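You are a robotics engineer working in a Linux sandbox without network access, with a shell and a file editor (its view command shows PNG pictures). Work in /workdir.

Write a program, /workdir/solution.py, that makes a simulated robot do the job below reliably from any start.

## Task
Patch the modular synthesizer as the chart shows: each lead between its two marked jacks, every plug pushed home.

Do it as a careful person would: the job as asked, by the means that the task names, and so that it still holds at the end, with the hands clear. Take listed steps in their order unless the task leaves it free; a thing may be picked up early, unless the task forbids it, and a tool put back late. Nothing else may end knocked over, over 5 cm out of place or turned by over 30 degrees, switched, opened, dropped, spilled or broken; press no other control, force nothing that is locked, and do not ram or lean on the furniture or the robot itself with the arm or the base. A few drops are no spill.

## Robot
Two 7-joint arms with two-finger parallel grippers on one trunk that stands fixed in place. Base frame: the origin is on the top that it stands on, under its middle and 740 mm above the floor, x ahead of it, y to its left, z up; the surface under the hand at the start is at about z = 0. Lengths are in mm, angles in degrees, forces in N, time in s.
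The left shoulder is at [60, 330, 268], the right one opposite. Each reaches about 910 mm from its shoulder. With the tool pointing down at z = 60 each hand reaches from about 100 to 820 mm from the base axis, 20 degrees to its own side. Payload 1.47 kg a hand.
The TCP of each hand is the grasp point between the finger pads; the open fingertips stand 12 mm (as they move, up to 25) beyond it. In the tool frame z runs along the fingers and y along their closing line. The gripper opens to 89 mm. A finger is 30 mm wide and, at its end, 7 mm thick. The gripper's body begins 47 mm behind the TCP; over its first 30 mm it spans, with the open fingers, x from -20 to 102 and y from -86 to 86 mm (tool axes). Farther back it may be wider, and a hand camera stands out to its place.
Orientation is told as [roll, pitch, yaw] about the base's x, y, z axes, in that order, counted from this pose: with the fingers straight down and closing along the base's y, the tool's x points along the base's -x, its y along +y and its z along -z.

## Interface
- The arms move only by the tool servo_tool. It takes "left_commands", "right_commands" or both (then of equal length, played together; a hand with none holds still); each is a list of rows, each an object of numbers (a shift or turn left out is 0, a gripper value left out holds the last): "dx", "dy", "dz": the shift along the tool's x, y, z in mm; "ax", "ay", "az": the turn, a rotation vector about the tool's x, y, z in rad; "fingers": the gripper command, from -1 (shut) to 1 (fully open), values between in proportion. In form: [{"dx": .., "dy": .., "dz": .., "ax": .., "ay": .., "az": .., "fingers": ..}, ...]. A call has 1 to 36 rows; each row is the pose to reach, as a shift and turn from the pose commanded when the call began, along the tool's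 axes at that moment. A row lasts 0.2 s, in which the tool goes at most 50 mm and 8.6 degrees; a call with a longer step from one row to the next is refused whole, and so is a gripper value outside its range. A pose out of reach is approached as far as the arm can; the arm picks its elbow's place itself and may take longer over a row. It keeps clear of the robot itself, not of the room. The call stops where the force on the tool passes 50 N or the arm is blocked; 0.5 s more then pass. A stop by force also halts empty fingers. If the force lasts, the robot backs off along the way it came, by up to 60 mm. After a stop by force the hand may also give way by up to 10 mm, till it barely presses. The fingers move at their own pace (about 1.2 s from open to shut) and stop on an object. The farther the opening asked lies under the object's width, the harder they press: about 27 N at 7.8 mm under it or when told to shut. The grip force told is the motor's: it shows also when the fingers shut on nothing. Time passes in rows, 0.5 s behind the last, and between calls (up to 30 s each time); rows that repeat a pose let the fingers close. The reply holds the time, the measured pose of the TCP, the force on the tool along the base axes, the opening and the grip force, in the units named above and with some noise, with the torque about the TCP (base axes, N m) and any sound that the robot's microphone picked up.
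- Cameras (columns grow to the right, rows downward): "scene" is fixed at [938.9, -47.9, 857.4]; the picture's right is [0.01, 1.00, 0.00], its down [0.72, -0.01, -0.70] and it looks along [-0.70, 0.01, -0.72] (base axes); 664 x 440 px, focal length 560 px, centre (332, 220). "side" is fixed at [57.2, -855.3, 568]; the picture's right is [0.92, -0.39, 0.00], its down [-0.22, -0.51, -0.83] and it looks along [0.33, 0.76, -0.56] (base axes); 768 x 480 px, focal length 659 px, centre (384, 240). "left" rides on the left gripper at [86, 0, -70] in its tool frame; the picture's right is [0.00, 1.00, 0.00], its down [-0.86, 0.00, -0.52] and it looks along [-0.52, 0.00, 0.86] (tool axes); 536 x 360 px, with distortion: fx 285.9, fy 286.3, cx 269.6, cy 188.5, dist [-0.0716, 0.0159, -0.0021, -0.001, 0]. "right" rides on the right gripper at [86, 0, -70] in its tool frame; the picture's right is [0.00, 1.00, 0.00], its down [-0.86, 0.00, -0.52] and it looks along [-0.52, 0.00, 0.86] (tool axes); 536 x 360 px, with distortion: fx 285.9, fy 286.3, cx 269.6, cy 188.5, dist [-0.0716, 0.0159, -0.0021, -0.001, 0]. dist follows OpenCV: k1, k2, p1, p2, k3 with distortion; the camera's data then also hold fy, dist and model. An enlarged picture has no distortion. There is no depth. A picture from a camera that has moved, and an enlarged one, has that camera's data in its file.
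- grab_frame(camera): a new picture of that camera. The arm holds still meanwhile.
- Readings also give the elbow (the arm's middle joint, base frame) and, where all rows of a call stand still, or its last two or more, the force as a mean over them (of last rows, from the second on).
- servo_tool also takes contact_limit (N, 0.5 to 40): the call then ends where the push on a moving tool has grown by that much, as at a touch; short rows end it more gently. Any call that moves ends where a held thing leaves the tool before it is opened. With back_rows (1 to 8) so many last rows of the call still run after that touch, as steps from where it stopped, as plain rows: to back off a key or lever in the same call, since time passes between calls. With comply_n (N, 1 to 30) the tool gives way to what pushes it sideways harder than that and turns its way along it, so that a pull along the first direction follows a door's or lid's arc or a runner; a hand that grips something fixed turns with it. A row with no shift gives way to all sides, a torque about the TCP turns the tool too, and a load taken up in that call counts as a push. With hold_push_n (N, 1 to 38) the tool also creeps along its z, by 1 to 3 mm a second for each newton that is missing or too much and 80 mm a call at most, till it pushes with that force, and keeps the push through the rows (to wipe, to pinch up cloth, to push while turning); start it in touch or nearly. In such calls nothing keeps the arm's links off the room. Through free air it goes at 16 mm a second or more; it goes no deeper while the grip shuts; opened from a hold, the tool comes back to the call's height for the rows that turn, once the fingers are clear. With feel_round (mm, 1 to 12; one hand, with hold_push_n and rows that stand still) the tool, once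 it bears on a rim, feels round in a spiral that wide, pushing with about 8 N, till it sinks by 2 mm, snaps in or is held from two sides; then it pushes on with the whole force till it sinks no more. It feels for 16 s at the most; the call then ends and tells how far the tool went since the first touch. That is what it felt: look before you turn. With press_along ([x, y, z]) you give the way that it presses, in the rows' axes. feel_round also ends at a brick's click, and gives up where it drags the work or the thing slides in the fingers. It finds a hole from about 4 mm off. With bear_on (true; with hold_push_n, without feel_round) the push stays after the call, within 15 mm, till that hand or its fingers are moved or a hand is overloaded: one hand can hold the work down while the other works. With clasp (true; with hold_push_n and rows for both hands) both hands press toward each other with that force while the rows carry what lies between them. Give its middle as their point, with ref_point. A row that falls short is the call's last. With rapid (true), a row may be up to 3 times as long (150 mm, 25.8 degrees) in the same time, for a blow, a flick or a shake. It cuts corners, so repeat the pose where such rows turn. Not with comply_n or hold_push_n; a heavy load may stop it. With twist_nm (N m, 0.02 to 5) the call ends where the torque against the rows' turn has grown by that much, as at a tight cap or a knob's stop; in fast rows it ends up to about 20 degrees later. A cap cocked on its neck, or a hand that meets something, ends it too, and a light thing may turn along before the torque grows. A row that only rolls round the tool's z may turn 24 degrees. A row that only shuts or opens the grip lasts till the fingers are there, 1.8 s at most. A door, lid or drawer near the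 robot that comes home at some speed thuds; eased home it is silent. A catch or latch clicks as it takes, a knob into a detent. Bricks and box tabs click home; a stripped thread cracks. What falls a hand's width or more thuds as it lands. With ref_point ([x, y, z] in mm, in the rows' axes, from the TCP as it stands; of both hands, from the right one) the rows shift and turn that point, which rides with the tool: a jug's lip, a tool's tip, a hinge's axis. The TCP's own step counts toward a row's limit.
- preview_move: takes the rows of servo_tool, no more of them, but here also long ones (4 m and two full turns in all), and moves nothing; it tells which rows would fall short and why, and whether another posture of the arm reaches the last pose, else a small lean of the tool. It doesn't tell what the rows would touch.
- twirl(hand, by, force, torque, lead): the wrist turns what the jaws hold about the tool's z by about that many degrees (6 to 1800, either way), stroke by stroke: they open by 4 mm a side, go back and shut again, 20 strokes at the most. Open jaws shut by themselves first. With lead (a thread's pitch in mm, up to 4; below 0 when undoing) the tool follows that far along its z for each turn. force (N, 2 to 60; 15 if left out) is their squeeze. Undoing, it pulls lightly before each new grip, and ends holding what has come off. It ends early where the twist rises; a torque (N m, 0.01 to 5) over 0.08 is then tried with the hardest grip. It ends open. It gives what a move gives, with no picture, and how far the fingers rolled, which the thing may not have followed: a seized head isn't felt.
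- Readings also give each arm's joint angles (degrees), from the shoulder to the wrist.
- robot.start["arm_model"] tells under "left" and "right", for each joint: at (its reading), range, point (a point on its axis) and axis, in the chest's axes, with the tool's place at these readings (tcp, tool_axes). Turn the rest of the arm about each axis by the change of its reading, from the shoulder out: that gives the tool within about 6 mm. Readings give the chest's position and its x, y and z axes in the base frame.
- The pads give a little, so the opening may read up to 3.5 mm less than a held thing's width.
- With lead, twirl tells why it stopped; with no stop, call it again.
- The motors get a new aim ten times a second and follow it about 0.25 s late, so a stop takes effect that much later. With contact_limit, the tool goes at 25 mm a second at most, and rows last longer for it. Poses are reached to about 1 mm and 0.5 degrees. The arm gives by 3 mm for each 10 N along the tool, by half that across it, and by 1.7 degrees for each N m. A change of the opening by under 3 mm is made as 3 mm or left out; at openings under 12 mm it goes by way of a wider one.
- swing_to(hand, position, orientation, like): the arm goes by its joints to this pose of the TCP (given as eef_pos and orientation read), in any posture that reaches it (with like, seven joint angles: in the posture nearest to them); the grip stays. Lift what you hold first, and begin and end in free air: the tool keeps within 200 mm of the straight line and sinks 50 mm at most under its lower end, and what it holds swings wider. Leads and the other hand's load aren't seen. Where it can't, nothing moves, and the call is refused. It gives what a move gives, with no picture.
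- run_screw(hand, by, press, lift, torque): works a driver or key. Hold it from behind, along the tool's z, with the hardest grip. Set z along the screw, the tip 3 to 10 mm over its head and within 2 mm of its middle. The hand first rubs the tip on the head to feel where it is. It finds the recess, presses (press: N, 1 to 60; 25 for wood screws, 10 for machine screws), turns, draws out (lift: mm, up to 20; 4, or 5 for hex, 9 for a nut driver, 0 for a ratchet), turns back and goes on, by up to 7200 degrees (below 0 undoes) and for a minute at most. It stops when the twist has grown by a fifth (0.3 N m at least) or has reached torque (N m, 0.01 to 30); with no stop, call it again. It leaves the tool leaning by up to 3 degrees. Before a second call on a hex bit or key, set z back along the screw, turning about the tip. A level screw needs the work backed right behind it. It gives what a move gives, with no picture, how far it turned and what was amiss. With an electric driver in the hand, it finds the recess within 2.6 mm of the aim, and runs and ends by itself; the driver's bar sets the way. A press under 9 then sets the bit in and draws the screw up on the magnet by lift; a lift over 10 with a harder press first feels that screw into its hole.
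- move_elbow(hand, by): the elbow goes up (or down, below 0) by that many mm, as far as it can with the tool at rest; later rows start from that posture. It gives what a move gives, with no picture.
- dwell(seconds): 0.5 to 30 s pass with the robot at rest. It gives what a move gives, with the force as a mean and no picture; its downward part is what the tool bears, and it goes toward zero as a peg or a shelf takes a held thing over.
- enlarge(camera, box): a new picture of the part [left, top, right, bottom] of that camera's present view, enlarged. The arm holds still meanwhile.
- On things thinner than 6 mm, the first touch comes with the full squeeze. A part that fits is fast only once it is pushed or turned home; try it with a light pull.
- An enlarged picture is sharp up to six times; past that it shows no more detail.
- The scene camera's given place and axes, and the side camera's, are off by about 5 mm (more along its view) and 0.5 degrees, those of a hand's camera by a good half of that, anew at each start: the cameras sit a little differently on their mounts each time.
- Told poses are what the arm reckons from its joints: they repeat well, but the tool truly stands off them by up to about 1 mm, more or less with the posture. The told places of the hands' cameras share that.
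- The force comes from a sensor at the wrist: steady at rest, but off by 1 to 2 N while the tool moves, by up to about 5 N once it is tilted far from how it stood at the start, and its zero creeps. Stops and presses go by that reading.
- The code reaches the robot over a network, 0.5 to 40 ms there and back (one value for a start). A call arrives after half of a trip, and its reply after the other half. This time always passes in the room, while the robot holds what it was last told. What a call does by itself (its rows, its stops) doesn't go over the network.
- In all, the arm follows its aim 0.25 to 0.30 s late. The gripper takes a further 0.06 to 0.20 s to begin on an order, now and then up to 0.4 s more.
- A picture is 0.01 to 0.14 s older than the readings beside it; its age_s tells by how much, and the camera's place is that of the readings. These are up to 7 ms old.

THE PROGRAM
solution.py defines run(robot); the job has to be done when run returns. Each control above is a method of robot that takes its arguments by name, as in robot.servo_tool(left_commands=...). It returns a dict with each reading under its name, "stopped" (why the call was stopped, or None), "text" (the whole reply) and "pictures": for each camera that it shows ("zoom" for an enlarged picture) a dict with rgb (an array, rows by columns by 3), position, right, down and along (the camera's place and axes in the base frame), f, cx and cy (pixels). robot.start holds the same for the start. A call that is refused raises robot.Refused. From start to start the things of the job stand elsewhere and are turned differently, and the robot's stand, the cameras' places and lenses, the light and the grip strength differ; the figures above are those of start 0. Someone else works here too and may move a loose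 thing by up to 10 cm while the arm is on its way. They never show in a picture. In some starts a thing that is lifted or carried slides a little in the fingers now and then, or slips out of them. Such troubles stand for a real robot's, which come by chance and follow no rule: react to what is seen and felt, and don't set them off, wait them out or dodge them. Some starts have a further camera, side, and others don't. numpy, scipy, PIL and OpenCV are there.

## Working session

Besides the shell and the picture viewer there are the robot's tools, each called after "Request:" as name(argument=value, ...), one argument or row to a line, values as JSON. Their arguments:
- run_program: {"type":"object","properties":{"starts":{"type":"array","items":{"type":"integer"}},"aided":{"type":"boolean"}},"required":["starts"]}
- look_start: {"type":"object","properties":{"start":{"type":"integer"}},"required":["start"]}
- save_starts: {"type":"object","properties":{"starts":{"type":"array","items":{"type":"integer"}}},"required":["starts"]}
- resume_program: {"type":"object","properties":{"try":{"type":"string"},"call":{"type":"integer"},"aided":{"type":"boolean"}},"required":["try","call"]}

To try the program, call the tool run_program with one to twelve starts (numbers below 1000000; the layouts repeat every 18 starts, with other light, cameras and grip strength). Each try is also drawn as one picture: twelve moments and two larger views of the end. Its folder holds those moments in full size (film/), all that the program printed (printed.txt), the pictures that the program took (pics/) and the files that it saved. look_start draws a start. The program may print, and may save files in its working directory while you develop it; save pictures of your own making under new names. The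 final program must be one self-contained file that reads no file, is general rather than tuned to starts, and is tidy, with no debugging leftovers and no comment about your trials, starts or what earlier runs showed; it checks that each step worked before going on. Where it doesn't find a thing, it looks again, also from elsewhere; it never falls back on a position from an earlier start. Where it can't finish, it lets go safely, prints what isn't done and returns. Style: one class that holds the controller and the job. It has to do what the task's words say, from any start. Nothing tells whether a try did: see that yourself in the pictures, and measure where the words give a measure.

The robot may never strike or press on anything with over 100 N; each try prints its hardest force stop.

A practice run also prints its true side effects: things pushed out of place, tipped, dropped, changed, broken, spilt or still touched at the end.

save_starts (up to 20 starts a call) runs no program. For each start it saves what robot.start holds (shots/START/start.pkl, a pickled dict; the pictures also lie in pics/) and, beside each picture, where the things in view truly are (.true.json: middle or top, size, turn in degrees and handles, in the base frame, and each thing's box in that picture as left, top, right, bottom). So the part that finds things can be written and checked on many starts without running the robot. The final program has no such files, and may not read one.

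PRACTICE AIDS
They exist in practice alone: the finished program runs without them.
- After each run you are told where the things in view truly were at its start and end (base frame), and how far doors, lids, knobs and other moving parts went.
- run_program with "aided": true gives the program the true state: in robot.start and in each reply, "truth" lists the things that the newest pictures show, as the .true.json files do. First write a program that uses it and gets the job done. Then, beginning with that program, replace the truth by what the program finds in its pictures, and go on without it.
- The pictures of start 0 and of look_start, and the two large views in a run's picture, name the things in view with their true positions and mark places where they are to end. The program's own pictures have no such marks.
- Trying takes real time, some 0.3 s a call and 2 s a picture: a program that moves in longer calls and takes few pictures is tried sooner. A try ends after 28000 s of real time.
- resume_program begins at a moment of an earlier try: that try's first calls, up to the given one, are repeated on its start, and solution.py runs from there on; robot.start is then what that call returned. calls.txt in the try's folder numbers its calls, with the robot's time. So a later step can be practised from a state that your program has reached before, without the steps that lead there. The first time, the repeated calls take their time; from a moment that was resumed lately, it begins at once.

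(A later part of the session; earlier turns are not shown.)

```bash
cd /workdir; grep -v '    tip' runs/008_start0/trace.txt | cut -c1-230
```

```text
[c18 17s p7] cal right True [ 0.5  1.1 -3.  -0.3 -0.1  0.1] [300.9 -41.1  52.7   0. ] [476.9 -23.9   5. ]
[c34 36s p13] cal left True [-1.4  3.1 -4.4  0.3 -0.3 -0.2] [300.3 -40.1  52.9   0. ] [476.9 -23.9   5. ]
[c47 49s p19] SURVEY left 6 ['red [ 71. 183.   8.] -155 0 0.99', 'red [ 91. 140.   8.] -155 0 0.98', 'blue [216. 361.   8.] 162 0 0.97', 'blue [233. 407.   8.] 161 0 0.96', 'green [ 127. -320.    8.] 173 0 1.00', 'green [ 133. -27
[c47 49s p19] PLAN ('blue', 'LFO SINE', array([216., 361.,   8.]), 35, array([0., 0., 1.]), array([ 66.,  25., -59., 133.,   5.,  88., 157.]), np.float64(3.7)) burden [0.0, 0.0, 0.0, 0.0]
[c50 60s p20]  inspect tip[218.8 362.3  11.3] az160 el-5.8 sc1.00 o1.0 f1.0 r1.0
[c52 62s p21]  inspect tip[218.1 362.6   9.9] az160 el-5.7 sc1.00 o1.0 f1.0 r1.0
[c54 64s p22]  inspect tip[218.1 362.7   9.4] az160 el-5.1 sc1.00 o1.0 f1.0 r1.0
[c57 69s p23]  measure True [21.2  0.  74. ] slant 40.4 w 15.1 F [-0.6 -0.2  0.7]
[c57 69s p23] TAKE True
[c61 74s p24]  measure True [21.7 -0.4 74.2] slant 40.7 w 15.1 F [-0.5  0.1  0.5]
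[c61 74s p24] CARRY 36.0 [ 17.  -6.  -2. 138.  30.  79.  36.]
[c65 79s p25] ENTER True
[c70 85s p25]   stopped servo_tool stopped in row 2 (left hand): the held thing left the tool; the commanded pose is now the measured one
[c92 108s p32] SURVEY left 6 ['red [ 71. 183.   8.] -155 0 0.97', 'red [ 90. 140.   8.] -156 0 0.97', 'blue [308. 299.   8.] 131 0 0.95', 'green [ 128. -320.    8.] 173 0 1.00', 'green [ 133. -276.    8.] 176 0 0.83']
[c92 108s p32] PLAN ('blue', 'FILTER CUTOFF', array([308., 299.,   8.]), 54, array([0., 0., 1.]), array([ 78.,  11., -53., 133.,  -7.,  73., 157.]), np.float64(-4.2)) burden [0.0, 0.0, 0.0, 0.0]
[c95 118s p33]  inspect tip[312.7 298.    4.2] az127 el-15.3 sc1.00 o1.0 f1.0 r1.0
[c97 120s p34]  inspect tip[312.8 298.5   2.3] az127 el-18.1 sc1.00 o1.0 f0.9 r0.6
[c99 122s p35]  inspect tip[312.5 298.3   0.1] az127 el-15.9 sc0.98 o0.9 f0.9 r0.6
[c101 122s p36]  inspect tip[312.5 299.    0.3] az127 el-13.0 sc1.00 o0.9 f0.9 r0.6
[c105 128s p37]  measure True [39.6 -0.6 56.9] slant 59.2 w 16.3 F [ 0.1 -0.1 -0.1]
[c105 128s p37] TAKE True
[c109 134s p38]  measure True [40.2 -0.5 56. ] slant 59.7 w 16.3 F [-0.7  0.   1. ]
[c109 134s p38] CARRY 24.000000000000004 [ 26.  21.   3. 112.  43.  90.  35.]
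[c113 139s p39] ENTER True
[c118 144s p39]   text ['heard: snap']
[c143 170s p46] SURVEY left 6 ['red [ 71. 183.   8.] -155 0 0.98', 'red [ 91. 138.   8.] -154 0 0.98', 'green [ 128. -322.    8.] 175 0 1.00', 'green [ 133. -272.    8.] 172 0 0.85']
[c143 170s p46] PLAN ('red', 'OSC RAMP', array([ 71., 183.,   8.]), 45, array([0., 0., 1.]), array([  20.,  -27.,   -8.,  171.,   24.,   74., -155.]), np.float64(7.0)) burden [0.0, 0.0, 0.0, 0.0]
[c146 176s p47]  inspect tip[ 72.  183.4   6.8] az-155 el-4.2 sc1.00 o1.0 f0.9 r0.8
[c148 179s p48]  inspect tip[ 71.7 183.4   6.7] az-155 el-4.2 sc1.00 o1.0 f0.9 r0.8
[c150 181s p49]  inspect tip[ 71.9 183.7   6.7] az-155 el-3.9 sc1.00 o1.0 f0.9 r0.8
[c153 185s p50]  measure True [35.6  0.6 49.7] slant 31.4 w 15.1 F [-0.5  0.3  0.6]
[c153 185s p50] TAKE True
[c159 194s p51]  measure True [33.6  1.  60.5] slant 44.6 w 15.1 F [ 0.1  0.2 -0.8]
[c164 199s p52]  measure True [37.6  0.6 47.5] slant 30.7 w 15.1 F [-0.2  0.4 -0.6]
[c174 213s p53]  measure True [33.   0.4 63.3] slant 50.7 w 15.1 F [-0.1 -0.2 -1.1]
[c174 213s p53] CARRY None [ 57. -13.   7. 145. -34.  59. -58.]
[c176 216s p53]   stopped servo_tool stopped in row 12 (left hand): the force on the tool changed by as much as was asked; the commanded pose now l
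[c194 236s p59] SURVEY left 6 ['red [268.  57.  86.] -148 -50 0.95', 'red [135. 194.   8.] 170 0 0.93', 'green [ 127. -320.    8.] 172 0 1.00', 'green [ 133. -274.    8.] 174 0 0.83']
[c194 236s p59] PLAN ('red', 'OSC RAMP', array([268.,  57.,  86.]), 45, array([-0.7, -0.4,  0.6]), array([ 54., -25.,   6., 148.,  -3.,  56., -89.]), np.float64(3.9)) burden [0.0, np.float64(3.5), 0.0, 0.0]
[c196 241s p60]  inspect tip[268.6  58.7  84.8] az-149 el-55.1 sc1.00 o1.0 f1.0 r1.0
[c198 244s p61]  inspect tip[268.9  59.4  84.3] az-149 el-55.1 sc1.00 o1.0 f1.0 r1.0
[c200 246s p62]  inspect tip[269.3  59.3  84.2] az-149 el-54.3 sc1.00 o1.0 f1.0 r1.0
[c203 250s p63]  measure True [33.3  0.6 61.3] slant 44.3 w 16.1 F [-0.2  0.5 -0.8]
[c203 250s p63] TAKE True
[c205 252s p64]  measure True [38.7  0.6 45.7] slant 29.0 w 16.1 F [ 0.   0.3 -1.1]
[c207 253s p65]  measure True [32.7  0.8 63.7] slant 50.0 w 16.1 F [ 0.   0.2 -0.8]
[c213 260s p66]  measure True [38.4  0.5 46.1] slant 29.3 w 16.1 F [ 0.1  0.3 -1.1]
[c213 260s p66] CARRY None [ 75.  -9.   7. 146. -50.  70. -44.]
[c215 264s p66]   stopped servo_tool stopped in row 16 (left hand): the force on the tool changed by as much as was asked; the commanded pose now l
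[c229 279s p72] SURVEY left 6 ['red [132. 193.   8.] 170 0 0.89', 'red [265.  34.  67.] -132 -47 0.63', 'green [ 128. -320.    8.] 172 0 0.99', 'green [ 133. -274.    8.] 174 0 0.84']
[c229 279s p72] PLAN ('red', 'FILTER IN', array([265.,  34.,  67.]), 45, array([-0.8, -0.2,  0.6]), array([ 55., -37.,   7., 164.,  -2.,  36., -87.]), np.float64(7.8)) burden [0.0, np.float64(56.0), 0.0, 0.0]
[c232 285s p73]  inspect tip[270.   59.3  48.1] az-163 el-71.7 sc1.00 o1.0 f0.8 r0.4
[c234 288s p74]  inspect tip[282.   62.9  44.8] az-165 el-88.8 sc1.00 o1.0 f1.0 r1.0
[c236 290s p75]  inspect tip[285.5  63.9  43.8] az18 el-86.4 sc1.00 o0.9 f1.0 r1.0
[c238 291s p76]  inspect tip[287.6  64.5  43.7] az17 el-84.0 sc1.00 o0.9 f1.0 r1.0
[c241 295s p77]  measure True [24.9  0.3 67.9] slant 33.2 w 15.6 F [ 0.3  0.4 -1.4]
[c241 295s p77] TAKE True
[c245 300s p78]  measure True [24.5  0.8 72.8] slant 40.2 w 15.6 F [-0.1  0.3 -1.2]
[c249 303s p79]  measure True [24.7  0.7 72. ] slant 39.5 w 15.6 F [ 0.1  0.  -1.4]
[c249 303s p79] CARRY 228.00000000000003 [ 73.   7.   9. 122. -31.  82. -37.]
[c253 308s p80] ENTER True
[c261 316s p80]   text ['heard: snap']
[c285 338s p87] SURVEY left 6 ['red [129. 193.   8.] 172 0 0.90', 'green [ 128. -320.    8.] 172 0 1.00', 'green [ 133. -272.    8.] 172 0 0.83']
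[c285 338s p87] PLAN None burden [0.0, 0.0, 0.0, 0.0]
[c300 357s p93] SURVEY right 6 ['red [129. 183.   8.] -175 0 0.90', 'yellow [ 273. -415.    8.] 165 0 0.97', 'green [ 127. -320.    8.] 173 0 0.97', 'green [ 134. -274.    8.] 173 0 0.97']
[c300 357s p93] PLAN ('green', 'AMP LEVEL', array([ 127., -320.,    8.]), 54, array([0., 0., 1.]), array([  44.,  -33.,  -50.,  162.,  -17.,   78., -157.]), np.float64(4.4)) burden [0.0, 0.0, 0.0, 0.0]
[c304 366s p94]  inspect tip[ 128.6 -319.7    6.9] az172 el-6.4 sc1.00 o1.0 f1.0 r0.6
[c306 368s p95]  inspect tip[ 128.4 -320.1    5.1] az173 el-6.8 sc1.00 o1.0 f1.0 r1.0
[c308 370s p96]  inspect tip[ 128.3 -319.9    5. ] az172 el-5.0 sc1.00 o1.0 f1.0 r1.0
[c310 371s p97]  inspect tip[ 128.2 -320.     5.2] az172 el-5.0 sc1.00 o1.0 f1.0 r0.6
[c313 376s p98]  measure True [43.9 -0.4 45.9] slant 38.9 w 15.1 F [ 0.1 -0.5 -2.6]
[c313 376s p98] TAKE True
[c318 381s p100]  measure True [ 9.2 -3.7 84.9] slant 25.3 w 15.6 F [-0.1 -1.2 -1. ]
[c320 382s p101]  measure True [10.5 -2.4 80.8] slant 22.6 w 15.6 F [-0.1 -0.9 -1.1]
[c322 383s p102]  measure True [10.  -1.6 81.3] slant 22.8 w 15.6 F [-1.1 -1.2 -0.7]
[c322 383s p102] CARRY 72.0 [ 44. -17.  -0. 142. -13.  75. -22.]
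[c326 388s p103]   stopped servo_tool stopped in row 8 (right hand): the force on the tool changed by as much as was asked; the commanded pose now l
[c328 388s p104]  measure True [ 8.9 -1.6 81.8] slant 21.7 w 15.6 F [-0.4 -0.6 -1. ]
[c330 391s p104]   stopped servo_tool stopped in row 8 (right hand): the force on the tool changed by as much as was asked; the commanded pose now l
[c332 392s p105]  measure True [ 8.7 -1.3 81.7] slant 21.4 w 15.6 F [-0.6 -1.2 -1.1]
[c334 396s p105] ENTER True
[c341 402s p105]   text ['heard: snap']
[c365 425s p112] SURVEY right 6 ['red [129. 183.   8.] -175 0 0.87', 'yellow [ 285. -369.    8.] 164 0 0.97', 'yellow [ 273. -414.    8.] 164 0 0.97', 'green [ 166. -282.    8.] -167 0 0.74']
[c365 425s p112] PLAN ('yellow', 'AMP IN', array([ 273., -414.,    8.]), 35, array([0., 0., 1.]), array([ 28.,  39., -52., 113.,  16.,  99., 157.]), np.float64(6.7)) burden [0.0, 0.0, 0.0, 0.0]
[c369 437s p113]  inspect tip[ 272.9 -414.5    7.1] az164 el-3.3 sc1.00 o1.0 f1.0 r0.6
[c371 440s p114]  inspect tip[ 272.6 -414.5    6.9] az164 el-3.4 sc1.00 o1.0 f1.0 r0.8
[c373 442s p115]  inspect tip[ 272.5 -414.2    6.9] az164 el-2.8 sc1.00 o1.0 f1.0 r0.8
[c376 446s p116]  measure True [25.5  0.5 61.6] slant 30.4 w 15.1 F [-0.4 -0.8 -1.3]
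[c376 446s p116] TAKE True
[c382 458s p117]  inspect None
[c383 458s p118]  inspect None
[c383 458s p118]  measure False [25.5  0.5 61.6] slant 30.4 w 15.6 F [-0.3 -1.5 -0.6]
[c383 458s p118] CARRY None [ 47. -11.   0. 139.  -5.  82. -12.]
[c385 461s p118]   stopped servo_tool stopped in row 12 (right hand): the force on the tool changed by as much as was asked; the commanded pose now 
[c399 477s p124] SURVEY right 6 ['red [139. 200. -12.] 161 -27 0.94', 'yellow [ 176. -406.    8.] -133 0 0.95', 'yellow [205. -84.   1.] 73 -17 0.94', 'green [ 149. -275.    8.] -173 0 0.78']
[c399 477s p124] PLAN ('yellow', 'AMP IN', array([ 176., -406.,    8.]), 54, array([0., 0., 1.]), array([ -3., -25.,  19., 165., -12.,  69., 153.]), np.float64(13.8)) burden [0.0, 0.0, np.float64(50.8), 0.0]
[c403 488s p125]  inspect tip[ 177.  -403.     5.9] az-133 el-14.6 sc1.00 o1.0 f1.0 r1.0
[c405 491s p126]  inspect tip[ 176.5 -403.     1.8] az-133 el-16.0 sc1.00 o1.0 f1.0 r1.0
[c407 493s p127]  inspect tip[ 177.1 -402.9    0.7] az-133 el-17.0 sc1.00 o1.0 f1.0 r1.0
[c410 497s p128]  measure True [39.3 -0.8 56.3] slant 61.9 w 15.1 F [-0.2 -1.5 -0.8]
[c410 497s p128] TAKE True
[c414 504s p129]  measure True [38.5 -0.6 55.8] slant 65.2 w 15.1 F [-0.4 -1.  -0.3]
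[c418 508s p130]  measure True [40.3  0.2 55.1] slant 64.3 w 15.1 F [-0.6 -1.5 -0.8]
[c418 508s p130] CARRY 119.99999999999999 [ 72.   7.  11. 136. -34.  96. -20.]
[c422 513s p131] ENTER True
[c428 519s p131]   text ['heard: snap']
[c451 541s p138] SURVEY right 6 ['red [134. 194.  -4.] 170 -19 0.92', 'yellow [ 123. -138.    8.] 27 0 0.90', 'green [ 150. -274.    8.] -173 0 0.78']
[c451 541s p138] PLAN None burden [0.0, 0.0, 0.0, 0.0]
```

```bash
cd /workdir && wc -l src/*.py && cat src/00_head.py src/10_kin.py
```

```text
  145 src/00_head.py
  174 src/10_kin.py
  172 src/20_motion.py
  229 src/30_see.py
  197 src/40_plug.py
  107 src/50_plan.py
  145 src/60_act.py
 1169 total
"""Patch a modular synthesizer as its chart shows.

Both hand cameras are calibrated on the panel's jacks and the chart is read by colour.  Each plug
is then found in 3D, taken with a slanted hand, turned upright, measured in the fingers and pushed
home.  Lengths are in mm and forces in N; angles are in degrees unless they are joint angles.
"""
from types import SimpleNamespace as Record

import cv2
import numpy as np
from scipy.ndimage import distance_transform_edt, label, map_coordinates, maximum_filter, uniform_filter1d
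from scipy.optimize import least_squares
from scipy.spatial import cKDTree
from scipy.spatial.transform import Rotation

HANDS = ("left", "right")
SIDE = {"left": 1, "right": -1}
COLOURS = ("red", "blue", "yellow", "green")
UP = np.array([0.0, 0.0, 1.0])
TOOL_DOWN = np.diag([-1.0, 1.0, -1.0])

# The hand camera in the tool frame: its place, and its right, down and viewing axes as rows.
LENS = np.array([86.0, 0.0, -70.0])
LENS_AXES = np.array([[0.0, 1.0, 0.0], [-0.8557, 0.0, -0.5175], [-0.5175, 0.0, 0.8557]])

# The synthesizer, from the middle of its panel: x toward the knobs, y toward the LFO.
JACKS = {
    "LFO SINE": (-13, 168), "OSC RAMP": (-13, 104), "FILTER CUTOFF": (-13, 20),
    "ENV OUT": (-13, -64), "AMP LEVEL": (-13, -148), "LFO SQUARE": (-58, 168),
    "OSC PULSE": (-58, 104), "FILTER IN": (-58, 46), "FILTER OUT": (-58, -6),
    "ENV GATE": (-58, -64), "AMP IN": (-58, -122), "AMP OUT": (-58, -174),
}
LAYOUT = np.array([[x, y, 0.0] for x, y in JACKS.values()])
KNOBS = np.array([[62.0, y, 0.0] for y in (168, 104, 20, -64, -148)])
CASE = np.array([92.0, 214.0])
PANEL_HEIGHT = 52.5
WASHER = 10.25
NUT = 1.5

# The chart, from the middle of its lower edge: across (to the left) and up its leaning face.
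CHART_LEAN = 29.0
CHART_SIZE = np.array([425.0, 305.0])
CHART_MARKS = np.c_[0.98 * LAYOUT[:, 1], 206.0 + LAYOUT[:, 0]]
CHART_KEYS = np.array([[177.0, height] for height in (91, 68, 45, 22)])

# A plug, by distance from its tip: black ring, collar, coloured barrel, cone and sleeve.
RING, COLLAR, BARREL, MIDDLE, CONE, SLEEVE, TAIL = 7.2, 30.0, 38.0, 53.0, 68.5, 75.5, 86.0
PIN_RADIUS, RADIUS = 3.1, 7.7
CORD = 390.0

# Spots (distance from the tip, radius there, offset across) that show the plug's colour, and that do not.
PLUG_INSIDE = [(s, RADIUS, y) for s in (41, 47, 53, 59, 65) for y in (-5, 0, 5)] + [(72, 6, 0), (78, 3, 0), (84, 3, 0)]
PLUG_OUTSIDE = ([(s, 0, y) for s in (42, 53, 64) for y in (-10.5, 10.5)] + [(79, 0, -8), (79, 0, 8)]
                + [(34, RADIUS, y) for y in (-4, 0, 4)] + [(s, PIN_RADIUS, 0) for s in (24, 16)])

# Camera stations of the left hand, from the panel's middle: lens, target and spin about the vertical.
PANEL_STATIONS = (
    ((-70, -20, 320), (280, 0, 130), 15), ((-150, -30, 260), (10, 0, 0), 25),
    ((-130, -110, 250), (-20, 30, 0), 50), ((-60, -60, 270), (-35, 60, 0), 90),
    ((0, 70, 310), (-40, 110, 0), 120), ((20, -50, 280), (-50, -20, 0), 150),
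    ((-60, 80, 380), (280, 30, 130), 30), ((-110, 60, 300), (-10, 70, 0), 60),
    ((-40, -100, 380), (280, -30, 130), 10), ((-60, -120, 320), (-20, -60, 0), 70),
)
TABLE_STATIONS = (
    ((-85, 60, 440), (-80, 100, 0), 40), ((40, 50, 440), (-35, 140, 0), 140),
    ((20, 140, 440), (-50, 330, 0), 145), ((40, 200, 440), (50, 410, 0), 95),
    ((-60, 360, 440), (40, 450, 0), 115), ((-90, 230, 440), (0, 150, 0), 100),
)

# Grasping: the slants of the fingers to a plug, their opening, and the height at which the hand waits.
SLANTS = (35, 45, 54, 62)
OPENING = 31.0
HOVER = 45.0

# Posture: preferred joint angles, their weights, and the margin kept from the joints' ends.
EASY = np.radians([40.0, 0.0, 0.0, 120.0, 0.0, 80.0, 0.0])
EASY_WEIGHT = np.array([0.3, 0.7, 1.0, 0.5, 0.5, 0.5, 0.0])
JOINT_MARGIN = np.radians([20.0, 20.0, 20.0, 16.0, 20.0, 20.0, 18.0])


class Patcher:
    """The robot's controller and the patching job."""

    def __init__(self, robot):
        self.robot = robot
        self.state = robot.start
        self.random = np.random.default_rng(0)
        self.arm = {hand: self.arm_model(hand) for hand in HANDS}
        self.aim = {hand: self.pose(hand) for hand in HANDS}
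        self.mount = {hand: np.zeros(6) for hand in HANDS}
        self.grey = {hand: np.median(self.chroma(robot.start["pictures"][hand]["rgb"]), (1, 2), keepdims=True)
                     for hand in HANDS}
        self.panel = {}
        self.chart = None
        self.patch = {}
        self.seated = {}
        self.loose = []
        self.tried = []
        self.cords = {}
        self.held = {hand: None for hand in HANDS}

    # ---------------------------------------------------------------- geometry

    @staticmethod
    def unit(vector):
        return vector / (np.linalg.norm(vector, axis=-1, keepdims=True) + 1e-12)

    @staticmethod
    def turn(axis, degrees):
        return Rotation.from_euler(axis, degrees, degrees=True).as_matrix()

    @staticmethod
    def heading(degrees):
        angle = np.radians(degrees)
        return np.stack([np.cos(angle), np.sin(angle), np.zeros_like(angle)], -1)

    @staticmethod
    def angle(first, second):
        return np.degrees(np.arccos(np.clip(np.sum(first * second, -1), -1, 1)))

    @staticmethod
    def rod_distance(points, starts, ends):
        """Distances of points (n, 3) to line segments (k, 3), as an array (n, k)."""
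        spans = ends - starts
        length = np.sum(spans * spans, 1) + 1e-9
        along = points @ spans.T - np.sum(starts * spans, 1)
        part = np.clip(along / length, 0, 1)
        square = np.sum(points * points, 1)[:, None] - 2 * points @ starts.T + np.sum(starts * starts, 1)
        return np.sqrt(np.maximum(square - part * (2 * along - part * length), 0))

    def on_panel(self, local, hand=None):
        """Panel points in the base frame, as one arm reckons it or as both do on average."""
        panel = self.panel[hand] if hand else np.mean(list(self.panel.values()), 0)
        return panel[:3] + np.asarray(local, float) @ self.turn("z", panel[3]).T

    def to_panel(self, points):
        panel = np.mean(list(self.panel.values()), 0)
        return (points - panel[:3]) @ self.turn("z", panel[3])

    def mouth(self, jack, hand=None):
        return self.on_panel([*JACKS[jack], NUT], hand)


    def floor(self, hand):
        return self.panel[hand][2] - PANEL_HEIGHT if hand in self.panel else 0.0
    # ---------------------------------------------------------------- kinematics

    def arm_model(self, hand):
        model = self.state["arm_model"][hand]
        chest = np.array(self.state["chest position"])
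        axes = self.unit(np.array(model["axis"]))
        return Record(at=np.radians(model["at"]), limits=np.radians(model["range"]), axes=axes,
                      points=np.array(model["point"]) + chest, tcp=np.array(model["tcp"]) + chest,
                      tool=Rotation.from_matrix(np.array(model["tool_axes"]).T).as_matrix(),
                      cross=np.array([np.cross(np.eye(3), axis) for axis in axes]))

    def chain(self, hand, joints):
        """TCP, tool axes, joint places and joint axes for a batch of postures."""
        arm = self.arm[hand]
        change = np.atleast_2d(joints) - arm.at
        sin, cos = np.sin(change)[..., None, None], np.cos(change)[..., None, None]
        frame = np.tile(np.eye(3), (len(change), 1, 1))
        shift = np.zeros((len(change), 3))
        places, axes = [], []
        for i, cross in enumerate(arm.cross):
            places.append(frame @ arm.points[i] + shift)
            axes.append(frame @ arm.axes[i])
            frame = frame @ (np.eye(3) + sin[:, i] * cross + (1 - cos[:, i]) * (cross @ cross))
            shift = places[-1] - frame @ arm.points[i]
        return frame @ arm.tcp + shift, frame @ arm.tool, np.stack(places, 1), np.stack(axes, 1)

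    def excess(self, hand, joints):
        """How far the joints stand inside the margin at their ends (signed)."""
        limits = self.arm[hand].limits
        return joints - np.clip(joints, limits[:, 0] + JOINT_MARGIN, limits[:, 1] - JOINT_MARGIN)

    def strain(self, hand, joints):
        return (np.sum((EASY_WEIGHT * (joints - EASY)) ** 2, -1)
                + np.sum((8 * self.excess(hand, joints)) ** 2, -1))

    def solve(self, hand, place, axes, joints, ease=True, steps=25):
        """Inverse kinematics for a batch; axes may be None.  Gives the joints and which are exact."""
        joints = np.array(np.atleast_2d(joints), float)
        limits = self.arm[hand].limits + np.radians([4, -4])
        for step in range(steps + 1):
            tcp, tool, places, pivots = self.chain(hand, joints)
            error = (place - tcp) / 300
            jacobian = np.cross(pivots, tcp[:, None] - places) / 300
            if axes is not None:
                rest = axes @ tool.transpose(0, 2, 1)
                spin = (rest - rest.transpose(0, 2, 1))[:, [2, 0, 1], [1, 2, 0]] / 2
                size = np.arctan2(np.linalg.norm(spin, axis=1), (np.trace(rest, axis1=1, axis2=2) - 1) / 2)
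                error = np.c_[error, self.unit(spin) * size[:, None]]
                jacobian = np.concatenate([jacobian, pivots], 2)
            if step == steps:
                return joints, np.linalg.norm(error, axis=1) < 0.006
            excess = self.excess(hand, joints)
            pull = 1e-4 * ease * EASY_WEIGHT ** 2
            wall = 3e-3 * (excess != 0)
            damping = 1e-4 + 0.01 * np.sum(error * error, 1, keepdims=True)
            normal = jacobian @ jacobian.transpose(0, 2, 1) + (pull + wall + damping)[:, None] * np.eye(7)
            slope = (jacobian @ error[..., None])[..., 0] - pull * (joints - EASY) - wall * excess
            move = np.linalg.solve(normal, slope[..., None])[..., 0]
            move /= np.maximum(1, np.abs(move).max(1, keepdims=True) / 0.5)
            joints = np.clip(joints + move, limits[:, 0], limits[:, 1])

    def postures(self, hand, poses):
        """The distinct easy postures for each pose, as (index of the pose, joints)."""
        if not poses:
            return np.zeros(0, int), np.zeros((0, 7))
        seeds = np.radians([[40, 0, 0, 130, roll, 70, spin] for roll in (-70, 0, 70) for spin in (-130, 0, 130)])
        owner = np.repeat(np.arange(len(poses)), len(seeds))
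        place, axes = (np.array(part)[owner] for part in zip(*poses))
        joints = np.tile(seeds, (len(poses), 1))
        reach = place - 200 * axes[:, :, 2] - self.arm[hand].points[0]
        joints[:, 0] = np.arctan2(reach[:, 1], reach[:, 0]) * self.arm[hand].axes[0, 2]
        joints, exact = self.solve(hand, place, axes, joints)
        strain = self.strain(hand, joints)
        kept = []
        for i in sorted(np.flatnonzero(exact & (strain < 7)), key=lambda i: (owner[i], strain[i])):
            twins = [k for k in kept[-len(seeds):] if owner[k] == owner[i]]
            if all(np.abs(joints[k] - joints[i]).max() > 0.7 for k in twins):
                kept.append(i)
        return owner[kept], joints[kept]

    # ---------------------------------------------------------------- clearance

    @staticmethod
    def hand_balls(width):
        """The gripper as balls (x, y, z, radius with its margin) in the tool frame."""
        y = width / 2
        paired = [(x, y + 3.5, z, 3) for x in (-12.5, 12.5) for z in (22, 11, 0, -11)]
        paired += [(0, y + 3.5, 22, 3), (0, y + 7, 9, 8), (0, y + 7, -7, 8), (0, y + 11, -22, 15),
                   (0, 22, -38, 17), (0, y + 28, -35, 12), (0, y + 43, -46, 13), (0, 52, -62, 13),
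                   (-13, 40, -58, 15), (13, 40, -58, 15), (0, 28, -72, 29), (0, 23, -102, 34),
                   (0, 17, -135, 40), (-48, 9, -88, 14), (-48, 9, -112, 14)]
        single = [(0, 0, -68, 30), (92, 0, -82, 24), (72, 0, -97, 13), (55, 0, -108, 13),
                  (0, 0, -172, 54), (0, 0, -208, 54), (0, 0, -243, 58)]
        paired = np.array(paired, float)
        return np.r_[paired, paired * [1, -1, 1, 1], single]

    def tool_balls(self, width, plug=None):
        balls = self.hand_balls(width)
        if plug is None:
            return balls
        spots = ((3, 5), (17, 5), (37, 9), (52, 9), (66, 9), (82, 6))
        return np.r_[balls, [[*(plug.tip - s * plug.axis), radius] for s, radius in spots]]

    def body(self, hand, joints, balls):
        """Centres (postures, balls, 3) and radii of the tool's balls followed by the arm's."""
        tcp, tool, places, _ = self.chain(hand, joints)
        centres = tcp[:, None] + balls[:, :3] @ tool.transpose(0, 2, 1)
        elbow, wrist = places[:, 3], places[:, 5]
        arm = [wrist + (elbow - wrist) * part for part in (0, 0.2, 0.4, 0.6, 0.8, 1)]
        radii = np.r_[balls[:, 3], 65, 60, 60, 65, 70, 75]
        return np.concatenate([centres, np.stack(arm, 1)], 1), radii, places

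    def obstacles(self, hand, spare=None):
        """Boxes, rods and cords that this hand has to keep clear of, but for one spared plug or jack."""
        boxes, rods = [], [([0, 0, 0], [0, 0, 1200], 25), ([0, 0, 0], [0, 0, 45], 55)]
        for arm in self.arm.values():
            foot = arm.points[0] * [1, 1, 0]
            rods += [(foot, arm.points[0], 52), (arm.points[0] - 40 * UP, arm.points[0], 75)]
            boxes.append((foot, np.eye(3), np.array([55, 55, 10])))
        other = HANDS[hand == "left"]
        tcp, tool, places, _ = (part[0] for part in self.chain(other, self.joints(other)))
        wrist = tcp - 243 * tool[:, 2]
        rods += [(places[1], places[3], 75), (places[3], places[5], 75), (places[5], wrist, 70),
                 (wrist, tcp - 30 * tool[:, 2], 85), (wrist, tcp + tool @ LENS, 45)]
        if self.panel:
            own = hand if hand in self.panel else None
            frame = self.on_panel(np.eye(3), own) - self.on_panel(np.zeros(3), own)
            boxes.append((self.on_panel([0, 0, -50], own), frame, np.r_[CASE, 50]))
            boxes += [(self.on_panel([0, end * (CASE[1] - 6), -44], own), frame, np.r_[CASE[0], 7, 50])
                      for end in (-1, 1)]
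            rods += [(knob, knob + 14 * UP, 14) for knob in self.on_panel(KNOBS, own)]
            rods += [(self.mouth(jack, own), self.mouth(jack, own) + 48 * UP, 10)
                     for jack in self.seated if jack != spare]
        if self.chart is not None:
            frame = self.chart_frame(self.chart)
            middle = self.on_chart(self.chart, [0, CHART_SIZE[1] / 2]) + 60 * frame[2]
            boxes.append((middle, frame, np.r_[CHART_SIZE / 2 + 10, 70]))
        rods += [(plug.tip - 25 * plug.axis, plug.tip - 70 * plug.axis, 8)
                 for plug in self.loose if plug is not spare]
        starts, ends, radii = (np.array(part, float) for part in zip(*rods))
        cords = [np.full((1, 3), -1000.0)]
        for colour, points in self.cords.items():
            if isinstance(spare, Record) and spare.colour == colour:
                points = points[self.beside(points, spare) > 12]
            cords.append(points)
        return Record(boxes=boxes, starts=starts, ends=ends, radii=radii, floor=self.floor(hand),
                      cords=cKDTree(np.concatenate(cords)))

    def room(self, points, world):
        """Signed distance from points to the nearest obstacle."""
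        flat = points.reshape(-1, 3)
        distance = (self.rod_distance(flat, world.starts, world.ends) - world.radii).min(1)
        distance = np.minimum(distance, flat[:, 2] - world.floor)
        for middle, frame, half in world.boxes:
            beyond = np.abs((flat - middle) @ frame.T) - half
            outside = np.linalg.norm(np.maximum(beyond, 0), axis=1)
            distance = np.minimum(distance, outside + np.minimum(beyond.max(1), 0))
        return distance.reshape(points.shape[:-1])

    @staticmethod
    def cord_press(centres, radii, world):
        """How deep balls press into the cords that were seen."""
        return np.maximum(radii + 4 - world.cords.query(centres, distance_upper_bound=80)[0], 0)

    def gaps(self, hand, joints, balls, world):
        """For each posture the gaps of all balls to hard things, and how deep they press into cords."""
        centres, radii, places = self.body(hand, joints, balls)
        gaps = self.room(centres, world) - radii
        tool = centres[:, :len(balls)]
        shoulder, span = places[:, 1:2], places[:, 3:4] - places[:, 1:2]
        part = np.clip(np.sum((tool - shoulder) * span, 2) / np.sum(span * span, 2), 0, 1)
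        own = np.linalg.norm(tool - shoulder - part[..., None] * span, axis=2) - 60 - balls[:, 3]
        gaps[:, :len(balls)] = np.minimum(gaps[:, :len(balls)], own)
        return gaps, self.cord_press(centres, radii, world).max(1)
```

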